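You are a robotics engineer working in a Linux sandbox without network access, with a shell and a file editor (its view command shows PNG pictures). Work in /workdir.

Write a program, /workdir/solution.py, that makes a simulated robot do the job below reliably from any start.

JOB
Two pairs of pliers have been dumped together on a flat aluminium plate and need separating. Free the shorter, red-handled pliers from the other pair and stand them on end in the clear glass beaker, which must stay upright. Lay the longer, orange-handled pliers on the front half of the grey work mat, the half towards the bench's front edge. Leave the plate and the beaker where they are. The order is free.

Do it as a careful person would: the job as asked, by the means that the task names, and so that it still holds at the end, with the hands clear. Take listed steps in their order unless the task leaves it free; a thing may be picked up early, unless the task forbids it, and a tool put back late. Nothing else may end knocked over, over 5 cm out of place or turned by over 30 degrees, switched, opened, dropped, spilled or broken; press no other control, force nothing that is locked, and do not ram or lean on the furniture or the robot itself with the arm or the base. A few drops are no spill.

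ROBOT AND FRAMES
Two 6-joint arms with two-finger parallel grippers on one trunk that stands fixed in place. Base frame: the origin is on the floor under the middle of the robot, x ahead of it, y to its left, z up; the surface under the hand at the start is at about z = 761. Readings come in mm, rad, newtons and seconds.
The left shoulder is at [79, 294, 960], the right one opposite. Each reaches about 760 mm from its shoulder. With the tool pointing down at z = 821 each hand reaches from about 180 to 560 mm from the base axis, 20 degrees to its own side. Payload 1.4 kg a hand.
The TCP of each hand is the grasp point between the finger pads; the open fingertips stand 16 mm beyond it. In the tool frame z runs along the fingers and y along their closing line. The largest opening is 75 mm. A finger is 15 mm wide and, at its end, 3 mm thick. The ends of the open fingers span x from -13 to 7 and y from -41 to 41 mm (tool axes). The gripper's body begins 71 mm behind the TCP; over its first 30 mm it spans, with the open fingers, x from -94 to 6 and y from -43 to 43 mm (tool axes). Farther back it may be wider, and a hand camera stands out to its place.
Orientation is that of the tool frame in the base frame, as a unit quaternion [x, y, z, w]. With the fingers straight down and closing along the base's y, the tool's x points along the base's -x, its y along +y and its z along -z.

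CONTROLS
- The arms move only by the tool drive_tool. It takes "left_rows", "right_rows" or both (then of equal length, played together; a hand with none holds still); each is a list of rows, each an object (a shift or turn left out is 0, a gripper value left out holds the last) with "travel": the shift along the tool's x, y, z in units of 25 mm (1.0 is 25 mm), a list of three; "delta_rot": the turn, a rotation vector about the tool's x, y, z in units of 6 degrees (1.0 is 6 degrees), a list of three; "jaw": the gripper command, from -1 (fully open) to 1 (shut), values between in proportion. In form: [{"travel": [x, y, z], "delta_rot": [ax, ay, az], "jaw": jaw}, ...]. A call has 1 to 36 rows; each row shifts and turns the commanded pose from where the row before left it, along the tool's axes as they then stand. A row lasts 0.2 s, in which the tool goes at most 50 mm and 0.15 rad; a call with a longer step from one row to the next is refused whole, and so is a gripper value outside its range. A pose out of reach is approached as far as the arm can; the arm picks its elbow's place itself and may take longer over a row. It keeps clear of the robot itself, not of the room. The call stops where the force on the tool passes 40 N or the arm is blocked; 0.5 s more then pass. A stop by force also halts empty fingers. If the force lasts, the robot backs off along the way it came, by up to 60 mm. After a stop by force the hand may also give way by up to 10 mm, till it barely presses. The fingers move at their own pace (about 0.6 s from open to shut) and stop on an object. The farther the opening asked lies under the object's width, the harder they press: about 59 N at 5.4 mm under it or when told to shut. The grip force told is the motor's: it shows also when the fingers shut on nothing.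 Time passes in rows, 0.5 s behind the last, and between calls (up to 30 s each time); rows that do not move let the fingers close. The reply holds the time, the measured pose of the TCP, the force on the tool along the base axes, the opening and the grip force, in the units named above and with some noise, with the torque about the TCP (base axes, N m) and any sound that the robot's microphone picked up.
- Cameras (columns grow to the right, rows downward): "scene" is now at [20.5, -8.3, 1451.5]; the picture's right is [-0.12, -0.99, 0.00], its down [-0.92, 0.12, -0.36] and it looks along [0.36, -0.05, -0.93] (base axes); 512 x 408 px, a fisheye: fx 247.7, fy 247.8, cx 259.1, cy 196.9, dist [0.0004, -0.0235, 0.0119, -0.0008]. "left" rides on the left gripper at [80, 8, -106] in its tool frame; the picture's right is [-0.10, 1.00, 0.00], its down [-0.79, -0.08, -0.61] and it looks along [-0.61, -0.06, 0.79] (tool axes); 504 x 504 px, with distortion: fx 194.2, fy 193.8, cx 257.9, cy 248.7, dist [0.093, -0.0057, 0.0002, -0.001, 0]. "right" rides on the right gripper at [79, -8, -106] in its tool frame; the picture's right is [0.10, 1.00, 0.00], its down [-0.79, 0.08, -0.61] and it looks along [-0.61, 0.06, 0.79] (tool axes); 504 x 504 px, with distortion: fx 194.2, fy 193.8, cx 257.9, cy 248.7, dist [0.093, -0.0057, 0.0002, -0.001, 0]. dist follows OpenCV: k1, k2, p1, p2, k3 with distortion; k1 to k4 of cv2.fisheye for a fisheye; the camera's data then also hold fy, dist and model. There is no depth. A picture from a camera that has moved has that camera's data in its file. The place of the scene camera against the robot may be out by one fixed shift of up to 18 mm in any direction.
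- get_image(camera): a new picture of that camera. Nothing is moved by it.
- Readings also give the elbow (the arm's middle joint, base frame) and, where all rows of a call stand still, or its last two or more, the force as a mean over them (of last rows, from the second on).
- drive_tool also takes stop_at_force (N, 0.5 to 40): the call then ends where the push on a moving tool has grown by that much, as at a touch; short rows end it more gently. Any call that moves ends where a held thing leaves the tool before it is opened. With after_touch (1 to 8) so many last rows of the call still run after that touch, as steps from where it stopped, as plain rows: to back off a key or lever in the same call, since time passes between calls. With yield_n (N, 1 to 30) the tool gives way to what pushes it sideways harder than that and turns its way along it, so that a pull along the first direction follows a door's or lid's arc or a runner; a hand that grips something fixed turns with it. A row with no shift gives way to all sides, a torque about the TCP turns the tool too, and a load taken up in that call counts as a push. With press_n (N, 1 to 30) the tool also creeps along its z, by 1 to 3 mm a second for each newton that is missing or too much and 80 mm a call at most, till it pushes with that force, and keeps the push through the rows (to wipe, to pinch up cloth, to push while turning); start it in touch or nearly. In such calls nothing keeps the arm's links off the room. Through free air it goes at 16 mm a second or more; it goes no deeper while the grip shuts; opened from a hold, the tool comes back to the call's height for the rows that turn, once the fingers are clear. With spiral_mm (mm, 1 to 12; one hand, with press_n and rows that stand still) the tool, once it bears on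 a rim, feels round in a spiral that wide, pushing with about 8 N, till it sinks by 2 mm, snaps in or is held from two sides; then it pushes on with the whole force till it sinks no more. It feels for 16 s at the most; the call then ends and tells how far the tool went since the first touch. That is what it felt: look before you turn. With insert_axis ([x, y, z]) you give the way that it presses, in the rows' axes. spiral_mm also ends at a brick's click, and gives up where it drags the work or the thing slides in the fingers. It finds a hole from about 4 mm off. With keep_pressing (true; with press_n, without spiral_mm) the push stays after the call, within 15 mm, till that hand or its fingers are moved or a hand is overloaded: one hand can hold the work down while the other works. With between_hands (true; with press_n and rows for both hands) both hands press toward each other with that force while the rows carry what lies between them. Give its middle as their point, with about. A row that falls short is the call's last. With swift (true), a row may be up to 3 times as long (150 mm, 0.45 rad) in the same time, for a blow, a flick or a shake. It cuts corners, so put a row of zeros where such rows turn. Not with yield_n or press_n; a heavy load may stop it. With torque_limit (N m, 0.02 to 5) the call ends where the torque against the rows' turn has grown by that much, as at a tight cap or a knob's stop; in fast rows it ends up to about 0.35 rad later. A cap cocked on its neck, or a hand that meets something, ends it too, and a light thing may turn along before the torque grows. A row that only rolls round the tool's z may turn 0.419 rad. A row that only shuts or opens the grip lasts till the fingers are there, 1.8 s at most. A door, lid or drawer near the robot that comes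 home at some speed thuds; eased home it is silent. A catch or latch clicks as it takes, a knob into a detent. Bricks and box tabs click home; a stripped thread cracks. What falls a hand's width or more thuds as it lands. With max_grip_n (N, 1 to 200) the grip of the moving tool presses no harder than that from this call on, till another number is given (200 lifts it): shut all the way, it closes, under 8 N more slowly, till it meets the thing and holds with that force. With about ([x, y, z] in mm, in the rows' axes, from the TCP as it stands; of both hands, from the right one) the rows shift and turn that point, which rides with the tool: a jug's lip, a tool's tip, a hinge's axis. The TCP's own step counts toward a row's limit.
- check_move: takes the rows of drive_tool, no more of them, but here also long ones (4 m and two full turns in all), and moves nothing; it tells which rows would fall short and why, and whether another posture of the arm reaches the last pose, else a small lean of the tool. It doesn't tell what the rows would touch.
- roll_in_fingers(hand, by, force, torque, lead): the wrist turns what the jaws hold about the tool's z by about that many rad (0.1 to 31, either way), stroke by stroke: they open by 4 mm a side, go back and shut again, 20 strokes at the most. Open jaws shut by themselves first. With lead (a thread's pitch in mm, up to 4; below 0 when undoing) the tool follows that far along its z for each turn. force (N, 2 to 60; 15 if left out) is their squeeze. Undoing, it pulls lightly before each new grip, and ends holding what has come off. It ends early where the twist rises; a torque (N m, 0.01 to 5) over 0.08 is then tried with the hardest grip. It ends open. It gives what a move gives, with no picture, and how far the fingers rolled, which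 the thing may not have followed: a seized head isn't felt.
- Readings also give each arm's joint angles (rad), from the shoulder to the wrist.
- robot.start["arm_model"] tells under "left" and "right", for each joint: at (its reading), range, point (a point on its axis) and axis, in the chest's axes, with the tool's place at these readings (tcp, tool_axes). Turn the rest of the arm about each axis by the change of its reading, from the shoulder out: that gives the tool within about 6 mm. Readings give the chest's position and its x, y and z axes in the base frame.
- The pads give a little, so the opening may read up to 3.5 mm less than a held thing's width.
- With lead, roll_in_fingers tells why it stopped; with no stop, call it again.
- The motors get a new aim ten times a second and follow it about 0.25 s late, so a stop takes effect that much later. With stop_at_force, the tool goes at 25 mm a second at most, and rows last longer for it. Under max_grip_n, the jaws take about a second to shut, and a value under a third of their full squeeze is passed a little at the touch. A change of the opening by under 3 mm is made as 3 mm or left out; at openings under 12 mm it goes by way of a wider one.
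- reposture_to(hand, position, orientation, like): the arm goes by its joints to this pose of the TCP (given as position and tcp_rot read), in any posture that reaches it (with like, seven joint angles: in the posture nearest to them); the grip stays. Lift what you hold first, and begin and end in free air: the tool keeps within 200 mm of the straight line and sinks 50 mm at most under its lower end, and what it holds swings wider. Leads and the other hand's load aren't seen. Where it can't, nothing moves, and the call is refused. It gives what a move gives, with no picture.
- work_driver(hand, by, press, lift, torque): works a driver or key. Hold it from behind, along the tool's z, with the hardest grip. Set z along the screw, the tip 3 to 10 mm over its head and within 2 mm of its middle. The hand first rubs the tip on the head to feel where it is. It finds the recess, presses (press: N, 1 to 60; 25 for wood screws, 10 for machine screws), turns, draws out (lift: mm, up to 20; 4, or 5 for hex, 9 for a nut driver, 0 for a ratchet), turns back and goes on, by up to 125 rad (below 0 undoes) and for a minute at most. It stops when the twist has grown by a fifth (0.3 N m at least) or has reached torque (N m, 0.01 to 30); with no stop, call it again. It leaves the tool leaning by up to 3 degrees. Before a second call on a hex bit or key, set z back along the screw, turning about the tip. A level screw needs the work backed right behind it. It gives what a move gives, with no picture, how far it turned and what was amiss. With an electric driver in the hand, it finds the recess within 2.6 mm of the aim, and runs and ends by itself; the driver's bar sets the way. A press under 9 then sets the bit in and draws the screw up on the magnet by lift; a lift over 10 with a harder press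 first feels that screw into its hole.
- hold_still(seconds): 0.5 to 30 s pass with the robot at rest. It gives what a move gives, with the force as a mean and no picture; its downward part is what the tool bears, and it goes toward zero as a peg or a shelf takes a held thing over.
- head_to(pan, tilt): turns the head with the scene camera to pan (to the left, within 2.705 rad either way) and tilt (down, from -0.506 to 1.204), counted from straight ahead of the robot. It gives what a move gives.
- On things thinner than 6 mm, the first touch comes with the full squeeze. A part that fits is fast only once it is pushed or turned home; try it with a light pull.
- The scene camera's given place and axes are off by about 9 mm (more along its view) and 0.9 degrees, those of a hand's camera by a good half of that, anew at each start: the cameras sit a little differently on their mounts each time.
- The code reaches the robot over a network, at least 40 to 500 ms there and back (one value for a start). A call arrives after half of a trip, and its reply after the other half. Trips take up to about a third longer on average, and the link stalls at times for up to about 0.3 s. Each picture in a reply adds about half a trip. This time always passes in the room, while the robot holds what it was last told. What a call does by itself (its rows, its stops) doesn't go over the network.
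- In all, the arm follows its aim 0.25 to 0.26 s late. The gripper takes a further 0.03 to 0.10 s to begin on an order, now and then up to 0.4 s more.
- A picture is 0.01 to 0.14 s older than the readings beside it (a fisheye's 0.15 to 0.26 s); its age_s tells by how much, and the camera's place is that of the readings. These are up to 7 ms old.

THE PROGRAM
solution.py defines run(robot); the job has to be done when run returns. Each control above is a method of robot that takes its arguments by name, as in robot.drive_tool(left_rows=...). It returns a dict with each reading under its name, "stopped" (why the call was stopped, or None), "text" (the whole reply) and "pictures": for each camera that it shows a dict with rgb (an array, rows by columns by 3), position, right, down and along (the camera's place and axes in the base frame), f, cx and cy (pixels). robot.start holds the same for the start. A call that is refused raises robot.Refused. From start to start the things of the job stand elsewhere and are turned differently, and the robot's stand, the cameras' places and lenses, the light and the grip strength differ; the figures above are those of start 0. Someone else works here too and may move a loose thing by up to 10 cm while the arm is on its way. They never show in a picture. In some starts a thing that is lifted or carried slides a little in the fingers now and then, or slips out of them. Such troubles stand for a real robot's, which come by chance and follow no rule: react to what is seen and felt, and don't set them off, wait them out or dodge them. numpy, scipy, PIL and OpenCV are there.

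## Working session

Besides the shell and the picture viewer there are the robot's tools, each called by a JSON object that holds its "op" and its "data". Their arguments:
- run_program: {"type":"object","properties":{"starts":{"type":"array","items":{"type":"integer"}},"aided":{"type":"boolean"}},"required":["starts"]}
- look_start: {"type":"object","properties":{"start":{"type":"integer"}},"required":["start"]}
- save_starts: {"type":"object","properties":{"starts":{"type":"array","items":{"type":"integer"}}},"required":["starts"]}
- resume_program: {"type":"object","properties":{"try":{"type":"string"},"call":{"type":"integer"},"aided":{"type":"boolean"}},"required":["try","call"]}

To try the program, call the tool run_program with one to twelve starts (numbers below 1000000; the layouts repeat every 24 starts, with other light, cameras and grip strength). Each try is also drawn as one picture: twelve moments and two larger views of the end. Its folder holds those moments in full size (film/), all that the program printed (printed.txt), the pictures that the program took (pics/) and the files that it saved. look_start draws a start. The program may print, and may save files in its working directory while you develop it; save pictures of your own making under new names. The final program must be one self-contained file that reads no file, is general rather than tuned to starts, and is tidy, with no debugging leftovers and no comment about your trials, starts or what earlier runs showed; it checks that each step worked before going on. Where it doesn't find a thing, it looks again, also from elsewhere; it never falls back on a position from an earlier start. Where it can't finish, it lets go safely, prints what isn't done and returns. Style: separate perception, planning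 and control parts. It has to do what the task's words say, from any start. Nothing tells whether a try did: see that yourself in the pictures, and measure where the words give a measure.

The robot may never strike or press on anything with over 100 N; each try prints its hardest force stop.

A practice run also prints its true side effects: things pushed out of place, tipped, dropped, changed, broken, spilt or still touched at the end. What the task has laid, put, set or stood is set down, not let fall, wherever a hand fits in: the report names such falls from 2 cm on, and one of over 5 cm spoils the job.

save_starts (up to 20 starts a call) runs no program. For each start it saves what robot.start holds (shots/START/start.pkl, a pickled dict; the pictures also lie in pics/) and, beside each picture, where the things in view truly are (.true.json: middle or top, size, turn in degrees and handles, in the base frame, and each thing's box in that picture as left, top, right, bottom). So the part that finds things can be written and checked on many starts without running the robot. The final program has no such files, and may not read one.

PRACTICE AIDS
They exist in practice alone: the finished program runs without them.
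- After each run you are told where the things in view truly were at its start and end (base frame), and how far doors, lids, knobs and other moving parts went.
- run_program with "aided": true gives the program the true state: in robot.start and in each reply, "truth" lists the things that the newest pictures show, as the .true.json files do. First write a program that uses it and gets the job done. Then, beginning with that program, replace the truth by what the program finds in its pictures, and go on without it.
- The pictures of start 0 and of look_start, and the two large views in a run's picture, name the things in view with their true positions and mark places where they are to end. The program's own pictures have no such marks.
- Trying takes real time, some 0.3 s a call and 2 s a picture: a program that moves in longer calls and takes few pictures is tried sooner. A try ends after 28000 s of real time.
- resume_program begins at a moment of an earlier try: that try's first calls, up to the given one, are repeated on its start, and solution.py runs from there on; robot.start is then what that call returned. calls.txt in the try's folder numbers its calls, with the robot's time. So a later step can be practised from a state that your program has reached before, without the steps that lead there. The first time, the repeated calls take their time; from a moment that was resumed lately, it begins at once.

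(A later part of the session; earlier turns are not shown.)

```bash
cd /workdir && cat src/p1a_perception.py
```

```text
# ============================================================================
# Perception
# ============================================================================

class View:
    """A picture with its camera's model and the colour cues drawn from it."""

    WOOD = (0.17, 0.45)  # log(red / green) and log(green / blue) of the bench

    def __init__(self, picture):
        self.rgb = np.asarray(picture["rgb"])
        axes = np.column_stack([picture["right"], picture["down"], picture["along"]])
        self.pose = frame(picture["position"], Rotation.from_matrix(axes).as_matrix())
        self.focal = np.array([picture["f"], picture.get("fy", picture["f"])])
        self.middle = np.array([picture["cx"], picture["cy"]])
        self.dist = np.zeros(5)
        given = picture.get("dist", ())
        self.dist[:len(given)] = given
        self.fisheye = picture.get("model") == "fisheye"
        self.open = np.ones(self.rgb.shape[:2], np.float32)

    @property
    def eye(self):
        return self.pose[:3, 3]

    def project(self, points):
        """Pixels of world points; what the lens cannot see lands outside the picture."""
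        x, y, z = np.moveaxis((points - self.eye) @ self.pose[:3, :3], -1, 0)
        k = self.dist
        radius = np.hypot(x, y) + 1e-9
        if self.fisheye:
            angle = np.minimum(np.arctan2(radius, z), 1.5)
            s = angle ** 2
            gain = angle * (1 + s * (k[0] + s * (k[1] + s * (k[2] + s * k[3])))) / radius
            u, v = x * gain, y * gain
        else:
            depth = np.maximum(z, radius / 2.2)
            a, b = x / depth, y / depth
            s = a * a + b * b
            gain = 1 + s * (k[0] + s * (k[1] + s * k[4]))
            u = a * gain + 2 * k[2] * a * b + k[3] * (s + 2 * a * a)
            v = b * gain + k[2] * (s + 2 * b * b) + 2 * k[3] * a * b
        return np.stack([u, v], -1) * self.focal + self.middle

    def silhouette(self, points, margin):
        """The pixels covered by the hull of these world points."""
        mask = np.zeros(self.open.shape, np.uint8)
        hull = cv2.convexHull(np.round(self.project(points)).astype(np.int32))
        cv2.fillConvexPoly(mask, hull, 1)
        cv2.polylines(mask, [hull], True, 1, 2 * margin + 1)
        return mask > 0

    def hide(self, points, margin):
        self.open[self.silhouette(points, margin)] = 0

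    @staticmethod
    def sample(image, pixels):
        return ndimage.map_coordinates(image, [pixels[..., 1], pixels[..., 0]], order=1)

    @cached_property
    def _logs(self):
        return np.log(cv2.GaussianBlur(self.rgb.astype(np.float32), (0, 0), 0.6) + 8)

    @cached_property
    def chroma(self):
        """Log colour ratios, freed of the camera's cast by way of the wooden bench."""
        a = self._logs[..., 0] - self._logs[..., 1]
        b = self._logs[..., 1] - self._logs[..., 2]
        wood = (b > 0.22) & (b < 0.8) & (a > -0.15) & (a < 0.4) & (self.light > np.log(90))
        if wood.sum() < 2000:
            return a, b
        return a - np.median(a[wood]) + self.WOOD[0], b - np.median(b[wood]) + self.WOOD[1]

    @cached_property
    def light(self):
        return self._logs.mean(-1)

    # Each cue is near 1 on its thing and near 0 or below elsewhere.

    @cached_property
    def red(self):
        a, b = self.chroma
        return (a - b - 0.05) / 0.7

    @cached_property
    def orange(self):
        a, b = self.chroma
        return (np.minimum(a, b + 0.1) - 0.2) / 0.35

    @cached_property
    def grey(self):
        a, b = self.chroma
        return np.minimum((0.5 - b - 0.5 * a) / 0.4, 1.3) - 2 * np.maximum(a - 0.35, 0)

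    @cached_property
    def dark(self):
        return 1 - np.exp(self.light) / 130

    @cached_property
    def line(self):
        """Thin lines that are darker than what lies on both sides of them."""
        size = 5 if self.fisheye else 9
        kernel = cv2.getStructuringElement(cv2.MORPH_ELLIPSE, (size, size))
        depth = cv2.morphologyEx(self.light, cv2.MORPH_BLACKHAT, kernel)
        return np.tanh(depth / (0.15 if self.fisheye else 0.4))

    def edges(self, shape, pixels, across, radius):
        """How far along `across` the shape's edge lies from each pixel, and if there is one."""
        steps = np.arange(-radius - 2, radius + 2.01, 0.25)
        probes = pixels[:, None] + steps[:, None] * across[:, None]
        profile = self.sample(getattr(self, shape.cue), probes)
        if shape.cue == "line":
            strength = ndimage.gaussian_filter1d(profile, 4, axis=1)
        else:
            strength = -12 * ndimage.gaussian_filter1d(profile, 3, axis=1, order=1)
            strength *= np.roll(profile, 8, axis=1) > shape.inside
        blocked = ndimage.minimum_filter1d(self.sample(self.open, probes), 13, axis=1) < 0.99
        strength[blocked] = 0
        favour = (np.abs(steps) <= radius) * (1 - 0.4 * (steps / radius) ** 2)
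        best = np.clip((np.minimum(strength, 2) * favour).argmax(1), 1, len(steps) - 2)
        before, peak, after = (strength[np.arange(len(best)), best + i] for i in (-1, 0, 1))
        fine = (after - before) / np.maximum(4 * peak - 2 * before - 2 * after, 1e-6)
        return steps[best] + 0.25 * np.clip(fine, -1, 1), peak > 0.2, ~blocked[:, len(steps) // 2]


class Outline:
    """A rigid shape, given by points on its edge, their outward normals and their tangents."""

    bleed = 0.01

    def __init__(self, cue, points, normals, tangents=None, inside=0.4):
        self.cue, self.inside = cue, inside
        self.points, self.normals = np.asarray(points, float), np.asarray(normals, float)
        self.tangents = np.cross(self.normals, UP) if tangents is None else unit(tangents)

    def outline(self, eye):
        return self.points, self.normals, self.tangents

    def splayed(self, points, splay):
        return points

    @classmethod
    def joined(cls, parts):
        """One shape from several, each given with its pose."""
        points = np.vstack([carry(pose, part.points) for part, pose in parts])
        normals = np.vstack([part.normals @ pose[:3, :3].T for part, pose in parts])
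        return cls(parts[0][0].cue, points, normals)

    @classmethod
    def rectangle(cls, size, spacing):
        corners = np.array([[-1, -1, 0], [1, -1, 0], [1, 1, 0], [-1, 1, 0]]) * [*size, 0] / 2
        points, normals = [], []
        for start, end in zip(corners, np.roll(corners, -1, axis=0)):
            for share in np.linspace(0.04, 0.96, int(np.linalg.norm(end - start) / spacing)):
                points.append(start + share * (end - start))
                normals.append(np.cross(unit(end - start), UP))
        return cls("grey", points, normals)

    @classmethod
    def ring(cls, radius):
        angles = np.linspace(0, 2 * np.pi, 72, endpoint=False)
        normals = np.column_stack([np.cos(angles), np.sin(angles), 0 * angles])
        return cls("line", radius * normals, normals)

    @classmethod
    def fingertips(cls, opening):
        """The fingers' ends as the hand's camera sees them, in the tool's axes."""
        strokes = [((4, 0, 16), (-6, 0, 16), (0, -1, 0), 4),
                   ((-11, 0, 13), (-27, 0, -2), (0, -1, 0), 6),
                   ((7, 3.6, 12), (6, 7.5, -12), (0, 1, 0), 10),
                   ((7, 1.3, 16), (7, 1.9, 16), (1, 0, 1), 3)]
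        points, normals, tangents = [], [], []
        for side in (np.array([1, 1, 1]), np.array([1, -1, 1])):
            for start, end, normal, count in strokes:
                points += list((np.linspace(start, end, count) + (0, opening / 2, 0)) * side)
                normals += [unit(normal) * side] * count
                tangents += [np.subtract(end, start) * side] * count
        return cls("dark", points, normals, tangents, inside=-0.3)


class Pliers:
    """A kind of pliers, known by its two coloured handles.

    Its x runs toward the head, its z stands square on its flat side, and its origin
    lies midway between the handles. Each handle may be splayed outward about the pivot.
    """

    inside = 0.25
    bleed = 0.5  # about how many pixels the handles' colour may spread into a dark surround
    HALF_THICKNESS = 7.0

    def __init__(self, cue, end, collar, pivot, spread, radius, head):
        self.cue, self.end, self.collar, self.pivot, self.head = cue, end, collar, pivot, head
        self.tip = head[-1][0]
        stations = np.linspace(end, collar, len(spread))
        self.spread = CubicSpline(stations, spread)
        self.radius = CubicSpline(stations, radius)

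    def width(self, x, splay=0.0):
        """Across both handles or, well beyond them, across the head."""
        if x > self.collar + 15:
            half = np.interp(x, *np.transpose(self.head))
        else:
            x = np.clip(x, self.end, self.collar)
            half = self.spread(x) + self.radius(x)
        return 2 * float(half + abs(self.pivot - x) * np.tan(splay))

    def splayed(self, points, splay):
        x, y, z = (points - (self.pivot, 0, 0)).T
        angle = -splay * np.sign(y) * (x < 0)
        cos, sin = np.cos(angle), np.sin(angle)
        return np.column_stack([self.pivot + x * cos - y * sin, x * sin + y * cos, z])

    def outline(self, eye):
        x = np.linspace(self.end + 7, self.collar - 4, 20)
        points, normals = [], []
        for side in (1, -1):
            middles = np.column_stack([x, side * self.spread(x), 0 * x])
            along = np.column_stack([1 + 0 * x, side * self.spread(x, 1), 0 * x])
            across = unit(np.cross(along, middles - eye))
            axes = np.column_stack([self.radius(x), self.radius(x), self.HALF_THICKNESS + 0 * x])
            bulge = axes * unit(axes * across)
            points += [middles + bulge, middles - bulge]
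            normals += [across, -across]

            cap = np.array([self.end + 5, side * self.spread(self.end), 0])
            sideways = unit(np.cross(cap - eye, (1, 0, 0)))
            back = unit(np.cross(cap - eye, sideways))
            fan = unit([back + k * sideways for k in (-0.6, -0.2, 0.2, 0.6)])
            axes = np.array([5, self.radius(self.end), self.HALF_THICKNESS])
            points.append(cap + axes * unit(axes * fan))
            normals.append(fan)

            points.append([(self.collar, side * self.spread(self.collar) + y, 5) for y in (-2, 0, 2)])
            normals.append([(1, 0, 0)] * 3)
        points, normals = np.vstack(points), np.vstack(normals)
        return points, normals, unit(np.cross(normals, points - eye))

    @cached_property
    def parts(self):
        """The head and the two handles, each by points on its hull."""
        handle = np.array([(x, self.spread(x) + side * self.radius(x), 0)
                           for x in np.linspace(self.end, self.collar, 6) for side in (-1, 1)])
        head = self.footprint[self.footprint[:, 0] >= self.collar]
        return [np.vstack([part + self.HALF_THICKNESS * UP, part - self.HALF_THICKNESS * UP])
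                for part in (head, handle, handle * (1, -1, 1))]

    @cached_property
    def rods(self):
        """Points along the middle of the shut pair's handles and jaws."""
        x = np.arange(self.end + 5, self.tip, 4.0)
        y = np.where(x < self.collar, self.spread(x),
                     np.interp(x, *np.transpose(self.head)) - self.HALF_THICKNESS)
        return np.vstack([np.column_stack([x, side * y, 0 * x]) for side in (1, -1)])

    @cached_property
    def footprint(self):
        """Points along the shut pair's outer edges and middle."""
        handles = [(x, self.width(x) / 2) for x in np.linspace(self.end, self.collar, 8)]
        return np.array([(x, side * half, 0) for x, half in handles + self.head for side in (-1, 0, 1)])


RED = Pliers("red", end=-50.6, collar=51.2, pivot=81.5, spread=(20.3, 20.8, 20.3, 17.7, 13.2),
             radius=(6.1, 6.4, 6.4, 6.8, 8.5), head=[(75, 14), (100, 12), (122, 7)])
ORANGE = Pliers("orange", end=-80.3, collar=87.6, pivot=117.0, spread=(21.7, 22.5, 22.1, 19.0, 13.7),
                radius=(6.2, 6.4, 6.2, 7.0, 9.0), head=[(112, 20), (137, 25), (162, 24)])
PLATE = Outline.rectangle(PLATE_SIZE, 6)
MAT = Outline.rectangle(MAT_SIZE, 10)
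RIM = Outline.ring(RIM_RADIUS)


@dataclass
class Placed:
    """A shape at a pose, and how well a picture bears that out."""

    shape: object
    pose: np.ndarray
    splay: float = 0.0
    hits: int = 0       # outline points that lie on an edge
    visible: int = 0    # outline points that the picture could show

    def sound(self, share, hits):
        return self.hits >= max(hits, share * self.visible)

    def at(self, pose):
        return replace(self, pose=pose)

    def points(self, own_points):
        return carry(self.pose, self.shape.splayed(own_points, self.splay))

    @property
    def footprint(self):
        return self.points(self.shape.footprint)


def best_of(matches):
    return max(matches, key=lambda match: match.hits)


def leeway(xy, z, tilt, yaw, splay=0.01):
    """How far a fit may stray: mm in and out of the shape's plane, then degrees."""
    return np.array([xy, xy, z, tilt * DEG, tilt * DEG, yaw * DEG, splay * DEG])


def search(view, guess, reach, turns, cell=2.0):
    """Slide and turn a shape in its own plane; the best place for each turn, best first."""
    shape = guess.shape
    points, normals, _ = shape.outline(1e4 * UP)
    points = shape.splayed(points, guess.splay)
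    if shape.cue == "line":
        taps, weights = [points, points - 7 * normals, points + 7 * normals], [1, -0.5, -0.5]
    else:
        taps, weights = [points - 4 * normals, points + 4 * normals], [1, -1]
    weights = np.repeat(weights, len(points)).astype(np.float32)
    taps = np.vstack(taps)

    border = int(np.linalg.norm(taps[:, :2], axis=1).max() / cell) + 2
    half = (np.broadcast_to(reach, 2) / cell).astype(int)
    x, y = np.meshgrid(*(np.arange(-h - border, h + border + 1) * cell for h in half), indexing="ij")
    pixels = view.project(carry(guess.pose, np.stack([x, y, 0 * x], -1)))
    neutral = 0.0 if shape.cue == "line" else 0.5
    plane = view.sample((np.clip(getattr(view, shape.cue), 0, 1) - neutral) * view.open, pixels)

    found = []
    for turn in turns:
        score = np.zeros(2 * half + 1, np.float32)
        cells = np.round(carry(level_frame(0, 0, 0, turn), taps)[:, :2] / cell).astype(int) + border
        for (i, j), weight in zip(cells, weights):
            score += weight * plane[i:i + score.shape[0], j:j + score.shape[1]]
        best = (np.unravel_index(score.argmax(), score.shape) - half) * cell
        found.append((score.max(), guess.at(guess.pose @ level_frame(*best, 0, turn))))
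    return [place for _, place in sorted(found, key=lambda entry: -entry[0])]


def fit(view, guess, stray, radii, start=None):
    """Adjust a shape's pose and splay till its outline lies on the picture's edges.

    `stray` is a leeway round the guess; each radius (pixels) is one round of looking for edges.
    """
    shape = guess.shape
    state = np.zeros(8)  # shift, turn, splay and bleed
    if start is not None:
        state[:6] = np.r_[carry(inverse(guess.pose), start[:3, 3]), turn_between(guess.pose, start)]
    stiffness = np.diag(1 / np.r_[stray, shape.bleed] ** 2)
    nudges = np.diag([0.05] * 3 + [0.0005] * 5)

    def pose_at(values):
        return guess.pose @ frame(values[:3], values[3:6])

    def pixels_of(points, values):
        return view.project(carry(pose_at(values), shape.splayed(points, guess.splay + values[6])))

    for radius in radii:
        points, normals, tangents = shape.outline(carry(inverse(pose_at(state)), view.eye))
        pixels = pixels_of(points, state)
        across = unit(pixels_of(points + tangents, state) - pixels)[:, ::-1] * (1, -1)
        across *= np.sign((across * (pixels_of(points + normals, state) - pixels)).sum(1))[:, None]
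        shift, found, visible = view.edges(shape, pixels, across, radius)
        goals, across, points = (pixels + shift[:, None] * across)[found], across[found], points[found]

        def misses(values):
            return ((pixels_of(points, values) - goals) * across).sum(1) + values[7]

        for _ in range(4):
            miss = misses(state)
            slope = np.column_stack([(misses(state + n) - miss) / n.sum() for n in nudges])
            weighted = slope.T / (1 + (miss / max(0.5, radius / 4)) ** 2)
            state = state - np.linalg.solve(weighted @ slope + stiffness,
                                            weighted @ miss + stiffness @ state)
    hits = int((np.abs(misses(state)) < 1.2).sum())
    return Placed(shape, pose_at(state), guess.splay + state[6], hits, int(visible.sum()))


def locate(view, guess, reach, turns, stray, radii, cell=2.0, tries=3):
    """Search for a shape round a guess, and refine the best places found."""
    places = search(view, guess, reach, np.asarray(turns) * DEG, cell)
    return best_of([fit(view, place, stray, radii) for place in places[:tries]])
```

```bash
cd /workdir && cat src/p1b_survey.py
```

```text
# -- The scene camera's picture -----------------------------------------------

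@dataclass
class Scene:
    """What the scene camera shows; the plate and the beaker's rim are None if it does not."""

    mat: np.ndarray
    plate: np.ndarray
    rim: np.ndarray
    lying: dict
    red_stands: bool
    clutter: np.ndarray


def head_down(azimuth):
    """The red pliers on end, with their tip at the origin and their underside toward azimuth."""
    return (level_frame(0, 0, 0, azimuth) @ frame(turn=(0, np.pi / 2, 0))
            @ frame((-RED.tip, 0, 0), (np.pi, 0, 0)))


def beaker_points(rim, loaded):
    """Points on the beaker's wall and, if it is loaded, round the pliers that stick out."""
    heights = np.arange(BENCH_Z - RIM_Z, 95 if loaded else 1, 8.5)
    return carry(rim, np.vstack([RIM.points[::3] * (1 + max(z, 0) / 80) + z * UP for z in heights]))


def ground_under(pair, plate):
    """The height of the plate or the bench under each point of a pair's footprint."""
    if plate is None:
        return np.full(len(pair.footprint), BENCH_Z)
    on_plate = np.abs(carry(inverse(plate), pair.footprint)[:, :2]) < np.array(PLATE_SIZE) / 2
    return np.where(on_plate.all(1), PLATE_Z, BENCH_Z)


def over(under, upper):
    """Which points of one pair's footprint lie over another pair."""
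    return cKDTree(under.footprint[:, :2]).query(upper.footprint[:, :2])[0] < 16


def find_lying(view, pliers, plate, other=None):
    """Look all over the bench for a pair that lies flat, maybe on top of the other one."""
    stray = leeway(5, 2, 3, 5, 2)
    matches = []
    for splay in np.array([0, 4, 8, 13]) * DEG:
        guess = Placed(pliers, level_frame(420, 30, PLATE_Z + 8), splay)
        matches.append(locate(view, guess, (280, 500), range(0, 360, 6), stray, (3, 2, 1.5), 3, 5))
        if matches[-1].sound(0.8, 50):
            break
    match = best_of(matches)
    if not match.sound(0.6, 50):
        return None
    support = ground_under(match, plate)
    if other is not None:
        support[over(other, match)] = other.pose[2, 3] + 4
    z = support.mean() + 8
    sight = match.pose[:3, 3] - view.eye
    pose = flattened(shifted(match.pose, sight * (z - match.pose[2, 3]) / sight[2]), z)
    return fit(view, match.at(pose), stray, (2, 1.5))


def wholeness(view, rim):
    """How clearly a ring shows in its weakest third; cable loops and busy things score low."""
    on, inside, outside = (view.sample(view.line, view.project(carry(rim, RIM.points * scale)))
                           for scale in (1, 0.75, 1.25))
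    beside = (inside + outside) / 2
    shown = np.clip((on - beside) / 0.3, 0, 1)
    return ndimage.uniform_filter1d(shown, len(shown) // 3, mode="wrap").min() - 2 * np.median(beside)


def find_beaker(view, last_rim):
    """The beaker's rim: whole, and the clearer the farther it has moved, or else partly hidden in its last place."""
    def ring_near(pose, reach):
        return locate(view, Placed(RIM, pose), reach, [0], leeway(5, 2, 0.3, 0.01), (2, 1.5))

    rims = [ring_near(level_frame(x, y, RIM_Z), 60).pose
            for x in range(200, 561, 120) for y in range(-480, 481, 120)]
    rim = max(rims, key=lambda pose: wholeness(view, pose))
    far_off = last_rim is not None and gap(rim, last_rim)[0] > 120
    if wholeness(view, rim) > (0.45 if far_off else 0.25):
        return flattened(rim, RIM_Z)
    return last_rim if last_rim is not None and ring_near(last_rim, 12).sound(0.4, 0) else None


def standing_hits(view, rim):
    """How well the picture bears out that the red pliers stand head down inside a rim."""
    x, y = np.mgrid[-140:141:2, -140:141:2]
    red = view.sample(view.red, view.project(carry(rim, np.stack([x, y, 12 + 0 * x], -1)))) > 0.2
    if red.sum() < 50 or np.hypot(np.median(x[red]), np.median(y[red])) > RIM_RADIUS + 9:
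        return 0
    foot = shifted(rim, -BEAKER_DEPTH * UP)
    stray = np.array([3, 6, 6, 0.3, 0.15, 0.15, 0.06])
    hits = 0
    for lean in [np.zeros(3), *(16 * DEG * RIM.normals[::12])]:
        for spin in np.arange(0, 180, 30) * DEG:
            pose = foot @ frame(-45 * np.cross(lean, UP), lean) @ head_down(spin)
            hits = max(hits, fit(view, Placed(RED, pose, 7 * DEG), stray, (4, 2, 1.5)).hits)
    return hits


def pale_streaks(view, region):
    """Thin, pale things that stand out of the grain on an even surface."""
    ground = ndimage.median_filter(view.light, 9)
    rise = ndimage.gaussian_filter(view.light - ground, 0.7)
    even = ndimage.minimum_filter(view.light, 9) > ground - 0.2
    inner = ndimage.binary_erosion(region, iterations=6)
    return inner & even & (rise > max(0.03, 6.5 * np.median(np.abs(rise[inner]))))


def bare_pixels(view, mat):
    """Where the scene camera sees nothing but bench or mat, lit or in shadow."""
    (a, b), light = view.chroma, view.light
    on_mat = view.silhouette(carry(mat, MAT.points), 2)
    usual_a, usual_b, usual_light = (np.median(image[on_mat]) for image in (a, b, light))
    mat_like = on_mat & (np.abs(a - usual_a) < 0.25) & (np.abs(b - usual_b) < 0.25)
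    wood_like = (a > 0.02) & (a < 0.28) & (b > 0.2) & (b < 0.7)
    speckled = np.abs(light - ndimage.median_filter(light, 7)) > 0.11
    pale = on_mat & (light - ndimage.median_filter(light, 21) > 0.16) & (light > usual_light + 0.15)
    taken = ~(mat_like | wood_like) | speckled | pale | (light < usual_light - 1.1)
    taken |= ndimage.binary_dilation(pale_streaks(view, on_mat))
    return cv2.morphologyEx(taken.astype(np.uint8), cv2.MORPH_CLOSE, np.ones((5, 5))) == 0


def clutter_points(view, bare):
    """Points that things standing on the bench may take up, judged by their silhouettes."""
    x, y = np.meshgrid(np.arange(130, 860, 6.0), np.arange(-560, 640, 6.0), indexing="ij")

    def seen(image, z):
        return view.sample(image, view.project(np.stack([x, y, z + 0 * x], -1)))

    lit = bare & (view.light > np.median(view.light[bare]) - 0.5)
    front_edge = x[np.argmax(seen(1.0 * lit, BENCH_Z).mean(1) > 0.6), 0]
    standing = x > front_edge + 20
    points = [np.column_stack([x[~standing], y[~standing], BENCH_Z + 0 * x[~standing]])]
    for level in range(30):
        z = BENCH_Z + 2 + 10 * level
        if level % 4 == 3:
            standing = ndimage.binary_dilation(standing)  # things may widen toward the top
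        standing &= seen(1.0 * bare, z) < 0.6
        points.append(np.column_stack([x[standing], y[standing], z + 0 * x[standing]]))
    return np.vstack(points)


def read_scene(view, last_mat=None, last_rim=None):
    """Find the things of the job; the mat levels the picture and anchors the world."""
    match = locate(view, Placed(MAT, level_frame(650, 150, MAT_Z)), (200, 350), range(-20, 21, 2),
                   leeway(20, 20, 1.5, 3), (4, 3, 2, 2), 3)
    if not match.sound(0.5, 70):
        return None
    mat = flattened(match.pose, MAT_Z)
    if last_mat is not None and gap(mat, last_mat)[0] < 20:
        mat = last_mat
    view.pose = mat @ inverse(match.pose) @ view.pose
    bare = bare_pixels(view, mat)

    match = locate(view, Placed(PLATE, level_frame(380, 50, PLATE_Z)), (200, 300), range(-90, 90, 4),
                   leeway(10, 1, 0.3, 5), (3, 2, 2), 3)
    plate = flattened(match.pose, PLATE_Z) if match.sound(0.6, 60) else None
    if plate is not None:
        bare |= view.silhouette(carry(plate, PLATE.points), 3)

    orange = find_lying(view, ORANGE, plate)
    red = find_lying(view, RED, plate, orange)
    rim = find_beaker(view, last_rim)
    red_stands = rim is not None and standing_hits(view, rim) > (32 if red is None else red.hits)
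    if rim is not None:
        bare |= view.silhouette(beaker_points(rim, red_stands), 2)
    lying = {pair.shape: pair for pair in (orange, None if red_stands else red) if pair}
    for pair in lying.values():
        bare |= view.silhouette(pair.footprint, 4)
    return Scene(mat, plate, rim, lying, red_stands, clutter_points(view, bare))
```

```bash
cd /workdir && cat src/p1c_hand.py
```

```text
# -- The hands' pictures ------------------------------------------------------

def find_fingers(view, tool, opening):
    """Where the hand's camera sees its own fingers; `tool` is where they should be."""
    guess = Placed(Outline.fingertips(opening), tool)
    starts = [tool @ frame((0.8 * up, side, 0.6 * up)) for up in (-10, 0, 10) for side in (-5, 0, 5)]
    match = best_of([fit(view, guess, leeway(8, 8, 0.01, 0.01), (6, 4, 2, 2), start) for start in starts])
    return match if match.sound(0, 34) else None


def hide_gripper(view, tool, opening):
    finger = np.array([(7, 0, 16), (-8, 0, 16), (7, 3, 16), (7, 0, -58), (2, 27, -58),
                       (-94, 0, -65), (-94, 20, -65)]) + (0, opening / 2, 0)
    body = [(x, y, z) for x in (6, -94) for y in (-55, 55) for z in (-66, -100)]
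    for part in (finger, finger * (1, -1, 1), body):
        view.hide(carry(tool, part), 3)


def hide_pliers(view, pair):
    for part in pair.shape.parts:
        view.hide(pair.points(part), 2)


def find_held(view, tool, load):
    """Where a pair sits in the fingers: as before, unless it has clearly slid or sagged.

    A load is a pair of pliers whose pose is given in the tool's axes.
    """
    before = fit(view, load.at(tool @ load.pose),
                 np.array([0.5, 2, 0.5, DEG, DEG, 5 * DEG, 0.3 * DEG]), (5, 3, 2, 2))
    stray = np.array([15, 2, 4, 4 * DEG, 15 * DEG, 6 * DEG, 0.3 * DEG])
    matches = []
    for sag in np.array([0, -12, 12, -25, 25]) * DEG:
        guess = load.at(tool @ frame(turn=(0, sag, 0)) @ load.pose)
        matches.append(locate(view, guess, (40, 4), [0], stray, (8, 5, 3, 2, 2), tries=1))
        if matches[-1].sound(0.8, 25):
            break
    slid = best_of(matches)
    if slid.sound(max(0.5, before.hits / max(before.visible, 1)), max(22, before.hits + 0.15 * before.visible)):
        return slid
    return before if before.sound(0.5, 22) else None


def shows_behind(view, tool, load):
    """Whether a second pair, mostly hidden by the first, also sits in the fingers."""
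    match = locate(view, load.at(tool @ load.pose), 8, (-4, 0, 4), leeway(4, 2, 3, 3), (6, 4, 2, 2))
    return match.sound(0.62, 10)


def find_near(view, pair, reach, tilt):
    """A lying pair, up to `reach` and about `tilt` degrees from where it is expected."""
    stray = leeway(8, 1.5 + tilt / 2, tilt, 5, 1.5)
    stray[4] = min(tilt, 4) * DEG  # a pair rolls far more readily than it pitches
    match = best_of([locate(view, pair.at(pair.pose @ frame(turn=(roll * DEG, 0, 0))), reach,
                            range(-12, 13, 4), stray, (8, 5, 3, 2, 2))
                     for roll in ((0, -14, 14) if tilt > 5 else (0,))])
    return match if match.sound(0.65, 30) else None


def find_plate(view, plate, wide):
    """Where the plate appears to be; without `wide` only edges close to the expected ones count."""
    reach, turns = (50, range(-8, 9, 4)) if wide else (0, [0])
    match = locate(view, Placed(PLATE, plate), reach, turns, leeway(20, 15, 4, 4), (14, 8, 4, 2, 2))
    return match if match.sound(0.7, 40) else None


def find_ground(view, scene, spot, wide):
    """The same for a spot on the bench, judged by the edges of mat and plate."""
    parts = [(shape, inverse(spot) @ pose) for shape, pose in ((MAT, scene.mat), (PLATE, scene.plate))
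             if pose is not None]
    guess = Placed(Outline.joined(parts), spot)
    match = best_of([fit(view, guess, leeway(6, 6, 3, 3), (first, 10, 5, 3, 2))
                     for first in ((10, 18, 28) if wide else (10,))])
    return match if match.sound(0.5, 22) else None


def find_rim(view, rim, reach):
    """The beaker's rim, up to `reach` from where it is expected, sideways or in height.

    The darkest ring counts, since the beaker's wall and its shadow also show as faint lines.
    """
    def darkness(ring):
        return view.sample(view.line * view.open, view.project(ring.points(RIM.points))).sum()

    guess, matches = Placed(RIM, rim), []
    for rise in np.linspace(-reach, reach, 1 + 2 * int(reach / 9)) * 0.8:
        start = search(view, guess.at(shifted(rim, rise * UP)), reach, [0], 1.5)[0]
        matches.append(fit(view, guess, leeway(reach / 2, reach / 3, 2.5, 0.01), (7, 4, 3, 2, 2), start.pose))
    match = max(matches, key=darkness)
    return match if match.sound(0.65, 25) or match.sound(0.85, 18) else None
```

```bash
cd /workdir && cat src/p2_planning.py
```

```text
# ============================================================================
# Planning
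# ============================================================================

GRIP_DEPTH = {"handles": 7.5, "joint": 6.0, "head": 6.0}  # of the fingertips under the pair's middle
HOVER = 100.0        # height over a thing from which the hand first looks at it
SKIM = 20.0          # height at which the fingers clear a pair that lies flat
WIDE_SPLAY = 4 * DEG  # handles that are splayed further are shut before they are gripped
FAIR = 0.2           # a rating that will do

# Where along a pair it may be gripped, and by how many degrees the fingers' slanted back
# edges may be tipped toward it; each with the best rating that such a grip can earn.
GRIP_PLACES = {(RED, "handles"): ((12, 2.0), (4, 0.9), (-6, 0.6), (30, 0.5), (-22, 0.4), (46, 0.3), (-36, 0.3)),
               (RED, "joint"): ((82, 0.6),),
               (RED, "head"): ((96, 0.9), (106, 0.5)),
               (ORANGE, "handles"): ((50, 2.0), (30, 0.95), (66, 0.9), (8, 0.6), (82, 0.3), (-15, 0.2)),
               (ORANGE, "head"): ((88, 0.9), (95, 0.6))}
GRIP_TILTS = {RED: ((25, 2.0), (30, 2.0), (20, 0.95), (12, 0.9), (0, 0.9), (-10, 0.5), (-22, 0.3)),
              ORANGE: ((12, 2.0), (24, 2.0), (0, 0.9), (-10, 0.5), (-22, 0.3))}

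# The parts by which a pair may be carried, and how firmly it hangs in the fingers by each.
FIRMNESS = {RED: {"handles": 1.0, "joint": 0.5, "head": 0.5}, ORANGE: {"handles": 1.0}}

# By how many degrees a pair may be set down with one handle first, and the best rating for that.
LAY_ROLLS = ((0, 2.0), (8, 0.95), (15, 0.85))

# Balls (x, y, z, radius) in the tool's axes that cover one finger and the gripper's body.
FINGER_BALLS = np.array([(0, 1, 12, 6), (-5, 6, -15, 10), (-5, 16, -50, 12),
                         (-40, 8, -25, 10), (-45, 14, -55, 12), (-85, 8, -62, 12)], float)
BODY_BALLS = np.array([(x, y, -85, 20) for x in (-12, -44, -76) for y in (-26, 26)]
                      + [(-44, 0, -120, 38), (-44, 0, -165, 40), (80, 0, -106, 28), (35, 0, -120, 22)])

# The robot's own beam and chest, each by the x of its front and the z of its top.
TRUNK = np.array([(165.0, 853.0), (70.0, 1000.0)])


def angle_about(axis, start, end):
    """The turn about an axis that brings one direction nearest to another."""
    start, end = (v - (v @ axis)[..., None] * axis for v in (start, end))
    return np.arctan2(np.cross(start, end) @ axis, (start * end).sum(-1))


class Arm:
    """The kinematics of one arm, for many poses at a time."""

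    JOINTS = [0, 1, 3, 4, 5, 6]
    HARMLESS = np.array([0, 0, 0, 0, 0, 0.08])  # by how much each joint may fall short

    def __init__(self, start, side):
        model = start["arm_model"][side]
        chest = frame(start["chest position"], np.transpose(start["chest axes"]))
        self.zero = np.array(model["at"])[self.JOINTS]
        self.low, self.high = np.array(model["range"])[self.JOINTS].T
        self.points = carry(chest, np.array(model["point"])[self.JOINTS])
        self.axes = unit(np.array(model["axis"])[self.JOINTS] @ chest[:3, :3].T)
        self.home = chest @ frame(model["tcp"], Rotation.from_matrix(
            np.transpose(model["tool_axes"])).as_matrix())
        self.wrist = self.points[5] + self.axes[5] * ((self.points[4] - self.points[5]) @ self.axes[5])

        # Balls that cover the forearm and the wrist's motor, and the joint that carries each.
        elbow, hinge = self.points[2:4]
        motor = self.wrist + 60 * unit(self.points[4] - self.wrist)
        self.balls = np.vstack([np.linspace(elbow, hinge, 6), motor, motor + (hinge - self.wrist) * 0.6])
        self.radii = np.array([45, 42, 40, 40, 40, 45, 40, 34])
        self.carriers = [2] * 6 + [3] * 2

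    def _swing(self, joint, angles):
        poses = np.tile(np.eye(4), (len(angles), 1, 1))
        poses[:, :3, :3] = Rotation.from_rotvec(angles[:, None] * self.axes[joint]).as_matrix()
        poses[:, :3, 3] = self.points[joint] - poses[:, :3, :3] @ self.points[joint]
        return poses

    def forward(self, joints):
        """The tool's poses, and the centres of the arm's balls."""
        swings = (self._swing(joint, angles) for joint, angles in enumerate((joints - self.zero).T))
        motions = list(itertools.accumulate(swings, np.matmul))
        centres = [motions[joint][:, :3, :3] @ ball + motions[joint][:, :3, 3]
                   for joint, ball in zip(self.carriers, self.balls)]
        return motions[-1] @ self.home, np.stack(centres, axis=1)

    def solve(self, poses):
        """The joint angles for tool poses, and how far they stay from the arm's limits."""
        base, pitch, yaw, roll = self.axes[[0, 1, 4, 5]]
        shoulder, elbow, hinge = self.points[1:4]
        motion = poses @ inverse(self.home)
        wrist = motion[:, :3, :3] @ self.wrist + motion[:, :3, 3]
        pan = angle_about(base, self.wrist - self.points[0], wrist - self.points[0])
        motion = self._swing(0, -pan) @ motion

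        pointing = motion[:, :3, :3] @ roll
        at_home = angle_about(yaw, pitch, roll)
        sway = np.sign(at_home) * np.arccos(np.clip(pointing @ pitch, -1, 1)) - at_home
        swayed = self._swing(4, sway)[:, :3, :3]
        dip = angle_about(pitch, swayed @ roll, pointing)
        dipped = self._swing(1, dip)[:, :3, :3]
        spin = angle_about(roll, yaw, np.swapaxes(dipped @ swayed, 1, 2) @ motion[:, :3, :3] @ yaw)

        goal = motion[:, :3, :3] @ self.wrist + motion[:, :3, 3] + dipped @ (hinge - self.wrist)
        upper, fore, span = (np.linalg.norm(np.cross(v, pitch), axis=-1)
                             for v in (elbow - shoulder, hinge - elbow, goal - shoulder))
        bend = np.arccos(np.clip((span ** 2 - upper ** 2 - fore ** 2) / (2 * upper * fore), -1, 1))
        at_home = angle_about(pitch, elbow - shoulder, hinge - elbow)
        flex = np.sign(at_home) * bend - at_home
        flexed = self._swing(2, flex)[:, :3, :3] @ (hinge - elbow) + elbow
        lift = angle_about(pitch, flexed - shoulder, goal - shoulder)

        signs = np.sign(self.axes[1:4] @ pitch)
        joints = self.zero + np.column_stack(
            [pan, signs[0] * lift, signs[1] * flex, signs[2] * (dip - lift - flex), sway, spin])
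        middle = (self.low + self.high) / 2
        joints = middle + (joints - middle + np.pi) % (2 * np.pi) - np.pi
        margin = (np.minimum(joints - self.low, self.high - joints) + self.HARMLESS).min(1)
        return joints, np.minimum(margin, (bend - 0.25) / 2)

    def within_limits(self, poses):
        """The nearest poses that the joints allow, keeping the place rather than the turn."""
        allowed = np.array(poses)
        for _ in range(2):
            allowed[:, :3, 3] = np.array(poses)[:, :3, 3]
            joints = self.solve(allowed)[0]
            limited = np.clip(joints, self.low + 0.035, self.high - 0.035)
            beyond = (limited != joints).any(1)
            allowed[beyond] = self.forward(limited)[0][beyond]
        return allowed


def grips_on(pair, part):
    """Poses of the tool on a pair, each with the best rating that it can earn.

    The fingers lie square on the handles, but stay level on the narrow parts. With facing 1
    the hand's camera is on the side of the head, with -1 on that of the handles; only from
    there does it see the handles while the fingers are over the narrow parts.
    """
    facings = (1, -1) if part == "handles" else (-1,)
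    for (place, by_place), facing, (tilt, by_tilt) in itertools.product(
            GRIP_PLACES[pair.shape, part], facings, GRIP_TILTS[pair.shape]):
        seat = frame((place, 0, 0))
        if part != "handles":
            seat = inverse(pair.pose) @ level_frame(*carry(pair.pose, (place, 0, 0)), yaw_of(pair.pose))
        pose = frame(turn=np.diag([facing, -facing, -1.0])) @ frame(turn=(0, tilt * DEG, 0))
        ends = carry(pose, FINGER_END)
        shift = (-ends[:, 0].mean(), 0, -GRIP_DEPTH[part] - ends[:, 2].min())
        yield seat @ shifted(pose, shift), min(by_place, by_tilt)


def rods_beside(pairs, tool):
    """Where points of these pairs lie on the closing line, and how deep inside a finger's outline."""
    rods = np.vstack([np.empty((0, 3))] + [pair.points(pair.shape.rods) for pair in pairs])
    x, y, z = carry(inverse(tool), rods).T
    (front, _, end), (back, _, _) = FINGER_END
    return y, np.min([front - x, end - z, (x - back + end - z) / np.sqrt(2)], axis=0)


def finger_places(pair, others, tool, width):
    """Rating, opening and sideways shift with which the fingers best get down beside a width.

    Another pair must not be caught as they shut, be it by one finger deep beside it or by
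    both. Where it lies deep it is better missed, but a finger that lands on it is low enough.
    """
    out = width / 2 + np.arange(2, 24, 0.5)
    own, own_depth = rods_beside([pair], tool)
    other, depth = rods_beside(others, tool)
    ratings, swept = [], []
    for side in (1, -1):
        clear, landing = (
            np.abs(side * np.r_[own[own_depth > -8], other[depth > least]] - out[:, None]).min(1, initial=30)
            - Pliers.HALF_THICKNESS - FINGER_THICKNESS / 2 for least in (-8, 0))
        ratings.append(np.maximum(soft_cap((clear - 1) / 3), 0.4 * soft_cap((landing - 1) / 3)))
        in_the_way = (side * other > width / 2 - 5) & (side * other < out[:, None])
        swept.append(np.where(in_the_way, depth, -20).max(1, initial=-20))
    free = (np.maximum.outer(*swept) < 3.5) * np.interp(np.minimum.outer(*swept), [-7, -3], [1, 0.1])
    openings, shifts = out[:, None] + out - FINGER_THICKNESS, (out[:, None] - out) / 2
    fitting = (openings <= min(width + 30, FULL_OPENING)) & (np.abs(shifts) <= 9)
    rating = np.minimum.outer(*ratings) * free * fitting
    best = np.unravel_index(np.argmax(rating - 0.001 * np.abs(shifts)), rating.shape)
    return rating[best], openings[best], shifts[best]


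def held_width(load):
    """The width of what lies between the fingers."""
    return load.shape.width(inverse(load.pose)[0, 3], load.splay)


def centred(load):
    """A load as it sits once the fingers have shut on it."""
    middle = carry(load.pose, (inverse(load.pose)[0, 3], 0, 0))
    return Placed(load.shape, shifted(load.pose, (0, -middle[1], 0)))


def upright_dip(load):
    """How far the fingers point down while the red pliers in them hang head down."""
    return np.arcsin(load.pose[2, 0])


def at_beaker(mouth, load, shift, dip=None):
    """The tool's pose with the red pliers' tip at a shift from the beaker's mouth.

    The mouth's x points away from the hand. A dip turns the hand's camera toward the rim.
    """
    lean = 0 if dip is None else dip - upright_dip(load)
    swing = frame(RED.tip * UP, (0, lean, 0)) @ frame(-RED.tip * UP)
    return mouth @ frame(shift) @ swing @ head_down(0) @ inverse(load.pose)


def first_look(mouth, load, side=0):
    """Where the hand first looks past the red pliers at the rim, from straight before it or from a side."""
    return at_beaker(mouth, load, (-50 - 15 * abs(side), 45 * side, 42), 37 * DEG)


def last_look(mouth, load, side=0):
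    """Where it looks again before they go in."""
    return at_beaker(mouth, load, (-40 - 5 * abs(side), 22 * side, 22 + 5 * abs(side)), 30 * DEG)


def park_pose(side):
    """Where a hand is out of the scene camera's way."""
    sign = 1 if side == "left" else -1
    return level_frame(255, sign * 410, 1035, sign * 225 * DEG) @ frame(turn=(np.pi, 0, 0))


def staged(poses):
    """Where the hand waits before it comes in low, from the robot's side, to lay a thing down."""
    return shifted(poses, (-45, 0, 55))


def on_front_half(pair, mat):
    x, y, _ = carry(inverse(mat), pair.footprint).T
    return x.min() > -MAT_SIZE[0] / 2 - 6 and x.max() < 6 and np.abs(y).max() < MAT_SIZE[1] / 2


def piled(scene):
    """Whether the red pliers lie on the orange ones."""
    return len(scene.lying) == 2 and over(scene.lying[ORANGE], scene.lying[RED])[1::3].any()


def over_pile(scene, tool):
    """Whether the fingers, at this pose, have the lower pair of a pile under them."""
    return piled(scene) and cKDTree(scene.lying[ORANGE].footprint).query(tool[:3, 3])[0] < 55


def astride(pair, scene):
    """Whether the beaker stands between a pair's handles, so that they must not be shut."""
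    if scene.rim is None:
        return False
    x, y, _ = carry(inverse(pair.pose), scene.rim[:3, 3])
    return pair.shape.end - RIM_RADIUS < x < pair.shape.collar and abs(y) < 20


def resting_height(pair, scene):
    """The height of a pair's middle if it lies flat on one surface, else None."""
    ground = ground_under(pair, scene.plate)
    if piled(scene) or np.mean(ground == np.median(ground)) < 0.8:
        return None
    return np.median(ground) + 7.5


def hand_balls(opening=FULL_OPENING):
    finger = FINGER_BALLS + (0, opening / 2, 0, 0)
    return np.vstack([finger, finger * (1, -1, 1, 1), BODY_BALLS])


def load_balls(load):
    return np.column_stack([load.footprint, np.full(len(load.footprint), 6)])


def soft_cap(rating):
    return np.minimum(rating, 0.9 + 0.1 * rating)


@dataclass
class Attempt:
    """What a step does, in which way, and at which pose of the pliers or the beaker."""

    kind: str
    way: object
    pose: np.ndarray


@dataclass
class Grip:
    """A hand's pose on a pair, and the opening with which it gets there."""

    hand: object
    attempt: Attempt
    pose: np.ndarray
    opening: float
    rating: float


class Planner:
    """Chooses grips, resting places and routes in one surveyed scene.

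    Choices are rated by their tightest margin: 1 is comfortable, 0 is no margin at all.
    """

    def __init__(self, scene, hands, misses):
        self.scene, self.hands, self.misses = scene, hands, misses
        beaker = [] if scene.rim is None else [beaker_points(scene.rim, scene.red_stands)]
        self.without_beaker = cKDTree(scene.clutter)
        self.everything = cKDTree(np.vstack([scene.clutter] + beaker))
        self.known_spots = {}

    def trust(self, kind, way, poses):
        """The best rating that is left to a step at each pose, given the like ones that have failed."""
        left = np.ones(len(poses))
        for miss in self.misses:
            alike = ((np.linalg.norm(poses[:, :3, 3] - miss.pose[:3, 3], axis=1) < 15)
                     & (poses[:, :3, 0] @ miss.pose[:3, 0] > np.cos(8 * DEG)) & (miss.kind == kind))
            left[alike] *= 0.4 if miss.way == way else 0.7
        return np.where(left < 1, left, 2.0)

    def room(self, hand, joints, balls, obstacles, floor=-np.inf):
        """The least free space round the arm's and the tool's balls, per set of joint angles."""
        poses, on_arm = hand.arm.forward(joints)
        centres = balls[:, :3] @ np.swapaxes(poses[:, :3, :3], 1, 2) + poses[:, None, :3, 3]
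        centres = np.concatenate([centres, on_arm], axis=1)
        from_trunk = np.linalg.norm(np.maximum(centres[..., None, ::2] - TRUNK, 0), axis=-1).min(-1)
        centres = centres + hand.offset
        from_things = np.minimum(obstacles.query(centres, distance_upper_bound=85)[0], 85)
        distance = np.min([from_trunk, from_things, centres[..., 2] - floor], axis=0)
        return (distance - np.r_[balls[:, 3], hand.arm.radii]).min(1)

    def rate(self, hand, stages, balls, obstacles, rating, bar):
        """Lower the ratings of choices by how well the hand takes up their poses in all stages."""
        rating = np.array(rating, float)
        for with_room in (False, True):
            for poses in stages:
                alive = np.flatnonzero(rating > bar)
                if not len(alive):
                    return rating
                joints, margin = hand.arm.solve(shifted(poses[alive], -hand.offset))
                if with_room:
                    share = (self.room(hand, joints, balls, obstacles) - 2) / 23
                else:
                    share = margin / 0.2
                rating[alive] = np.minimum(rating[alive], soft_cap(share))
        return rating

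    def reach(self, hand, tools, opening, rating, bar=0.0):
        """The same for coming down from above to these poses with open fingers."""
        stages = [tools, shifted(tools, HOVER * UP)]
        return self.rate(hand, stages, hand_balls(opening), self.everything, rating, bar)

    def route(self, hand, goal):
        """Poses, as the arm reads them, that lead to a goal clear of all things; or None."""
        arm = hand.arm
        ends = arm.solve(np.array([hand.reading, shifted(goal, -hand.offset)]))[0]
        ends = np.clip(ends, arm.low, arm.high)
        balls = hand_balls(hand.opening)
        if hand.load is not None:
            balls = np.vstack([balls, load_balls(hand.load)])
        share = np.linspace(0, 1, 31)

        def room(joints):
            return self.room(hand, joints, balls, self.everything, floor=PLATE_Z + 15)

        first, last = np.minimum(room(ends) - 3, 30)
        needed = np.interp(share, [0, 0.4, 0.6, 1], [first, 30, 30, last])
        scatter = np.random.default_rng(0).normal(size=(400, 6)) * np.linspace(0, 0.6, 400)[:, None]
        best, best_slack = None, -12
        for via in np.clip(ends.mean(0) + scatter, arm.low + 0.1, arm.high - 0.1):
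            joints = np.clip(CubicSpline([0, 0.5, 1], [ends[0], via, ends[1]])(share), arm.low, arm.high)
            slack = (room(joints) - needed).min()
            if slack > best_slack:
                best, best_slack = joints, slack
            if slack >= 0:
                break
        return None if best is None else arm.forward(CubicSpline(share, best)(np.linspace(0, 1, 200)))[0]

    def stand(self, hand, load, bar=0.0):
        """Rating, and the beaker's mouth as turned for the hand."""
        if self.scene.rim is None:
            return 0.0, None
        azimuths = np.arange(-180, 180, 7.5) * DEG
        mouths = np.array([level_frame(*self.scene.rim[:3, 3], azimuth) for azimuth in azimuths])
        bottoms = at_beaker(mouths, load, -BEAKER_DEPTH * UP)
        over_rim = carry(bottoms[0], [*FINGER_END, (-45, 0, -17)])[:, 2].min() - RIM_Z
        ceiling = soft_cap(min((over_rim - 2) / 8, (upright_dip(load) - 0.1) / 0.2))
        stages = [bottoms, first_look(mouths, load), last_look(mouths, load),
                  at_beaker(mouths, load, 20 * UP), bottoms @ frame((0, 0, -60))]
        ratings = np.minimum(self.trust("stand", hand.side, mouths), ceiling)
        ratings = self.rate(hand, stages, hand_balls(), self.without_beaker, ratings, bar)
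        return ratings.max(), mouths[ratings.argmax()]

    def spots(self, pliers, area, size, yaws, flat_things):
        """Poses of the pliers lying inside a rectangle, rated by their distance from edges and things."""
        cell, border = 4.0, 8.0
        half = np.array(size) / 2 + border
        x, y = np.meshgrid(*(np.arange(-h, h + 1, cell) for h in half), indexing="ij")
        ground = carry(area, np.stack([x, y, 0 * x], -1))
        ground[..., 2] = BENCH_Z + 2
        others = [pair.footprint for pair in self.scene.lying.values() if pair.shape is not pliers]
        things = cKDTree(np.vstack([self.everything.data, *others, *flat_things]))
        from_things = np.minimum(things.query(ground, distance_upper_bound=60)[0], 60)
        from_edges = np.minimum(half[0] - np.abs(x), half[1] - np.abs(y)) - border
        free = soft_cap(np.minimum((from_things - 3) / 13, (from_edges + 3) / 16))
        places = np.random.default_rng(0).permutation(np.column_stack([x[free > 0], y[free > 0]]))
        poses, ratings = [], []
        for yaw in np.asarray(yaws) * DEG:
            fitting, rating = places, np.full(len(places), 2.0)
            for point in carry(level_frame(0, 0, 0, yaw), pliers.footprint[::-1])[:, :2]:
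                cells = (fitting + point + half).T / cell
                rating = np.minimum(rating, ndimage.map_coordinates(free, cells, order=1))
                fitting, rating = fitting[rating > 0.05], rating[rating > 0.05]
            for index in np.argsort(-np.minimum(rating, 1), kind="stable")[:150]:
                poses.append(area @ level_frame(*fitting[index], Pliers.HALF_THICKNESS + 1, yaw))
                ratings.append(rating[index])
        return np.reshape(poses, (-1, 4, 4)), np.array(ratings)

    @cached_property
    def mat_spots(self):
        """Resting places for the orange pliers on the mat's front half."""
        front_half = self.scene.mat @ frame((-MAT_SIZE[0] / 4, 0, 0))
        return self.spots(ORANGE, front_half, (MAT_SIZE[0] / 2, MAT_SIZE[1] - 50), range(0, 360, 4), [])

    def bench_spots(self, pliers):
        """Places on the bench before the mat; best are those from which a hand can finish."""
        if pliers not in self.known_spots:
            plate = self.scene.plate
            covered = [] if plate is None else [carry(plate, PLATE.points * s) for s in np.linspace(0, 1, 12)]
            area = level_frame(340, -20, BENCH_Z)
            poses, ratings = self.spots(pliers, area, (240, 880), range(0, 360, 15), covered)
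            grip = next(grips_on(Placed(pliers, frame()), "handles"))[0]
            load = Placed(pliers, inverse(grip))
            onward = [self.reach(hand, poses @ grip, FULL_OPENING, np.minimum(ratings, self.finish(hand, load)))
                      for hand in self.hands]
            self.known_spots[pliers] = poses, np.max([ratings / 10, *onward], axis=0)
        return self.known_spots[pliers]

    def lay(self, hand, load, spots, bar=0.0):
        """Rating and pose for setting the load down on the best of these resting places."""
        flat, ratings = spots
        ratings = np.minimum(ratings, self.trust("lay", hand.side, flat))
        best = (0.0, None)
        for roll, ceiling in LAY_ROLLS if len(flat) else ():
            toward_robot = Rotation.from_rotvec(np.outer(np.sign(flat[:, 0, 1]), (roll * DEG, 0, 0)))
            poses = shifted(flat, 22 * np.sin(roll * DEG) * UP)
            poses[:, :3, :3] = flat[:, :3, :3] @ toward_robot.as_matrix()
            tools = poses @ inverse(load.pose)
            stages = [tools, shifted(tools, SKIM * UP), staged(tools)]
            rating = self.rate(hand, stages, hand_balls(held_width(load) + 10), self.everything,
                               np.minimum(ratings, ceiling), bar)
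            if rating.max() > bar:
                best, bar = (rating.max(), poses[rating.argmax()]), rating.max() + 0.03
        return best

    def finish(self, hand, load, bar=0.0):
        """The rating for bringing a load to where it belongs."""
        if load.shape is RED:
            return self.stand(hand, load, bar)[0]
        return self.lay(hand, load, self.mat_spots, bar)[0]

    def put_aside(self, hand, load, bar=0.0):
        """The rating for laying a load on the bench."""
        return self.lay(hand, load, self.bench_spots(load.shape), bar)[0]

    def best_grip(self, hands, pair, part, sequel=None):
        """The best grip on a part of a pair, or None; sequel(hand, load, bar) rates what follows."""
        others = [other for other in self.scene.lying.values() if other.shape is not pair.shape]
        best, bar = None, 0.03
        for grip, ceiling in grips_on(pair, part):
            load = pair.at(inverse(grip))
            play, opening, shift = finger_places(pair, others, pair.pose @ grip, held_width(load))
            grip = grip @ frame((0, shift, 0))
            for hand in hands:
                way = hand.side, grip[0, 0] > 0
                rating = np.minimum(self.trust(part, way, pair.pose[None]), min(ceiling, play))
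                rating = self.reach(hand, pair.pose @ grip[None], opening, rating, bar)[0]
                if sequel and rating > bar:
                    rating = min(rating, sequel(hand, centred(load), bar))
                if rating > bar:
                    best = Grip(hand, Attempt(part, way, pair.pose), grip, opening, rating)
                    bar = rating + 0.03
        return best

    def squeeze(self, hands, pair):
        """The best grip for just shutting a pair, or None."""
        grips = filter(None, [self.best_grip(hands, pair, part) for part in ("handles", "head")])
        return max(grips, key=lambda grip: grip.rating, default=None)

    def choose(self, hands, pair):
        """A grip that serves to the end, or else the best one for putting the pair aside."""
        def worth(grip):
            return grip.rating * FIRMNESS[pair.shape][grip.attempt.kind] if grip else 0

        if astride(pair, self.scene):
            return self.best_grip(hands, pair, "joint", self.put_aside)
        grips = [self.best_grip(hands, pair, "handles", self.finish)]
        if worth(grips[0]) < FAIR:
            grips += [self.best_grip(hands, pair, part, self.put_aside) for part in FIRMNESS[pair.shape]]
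        return max(grips, key=worth)
```

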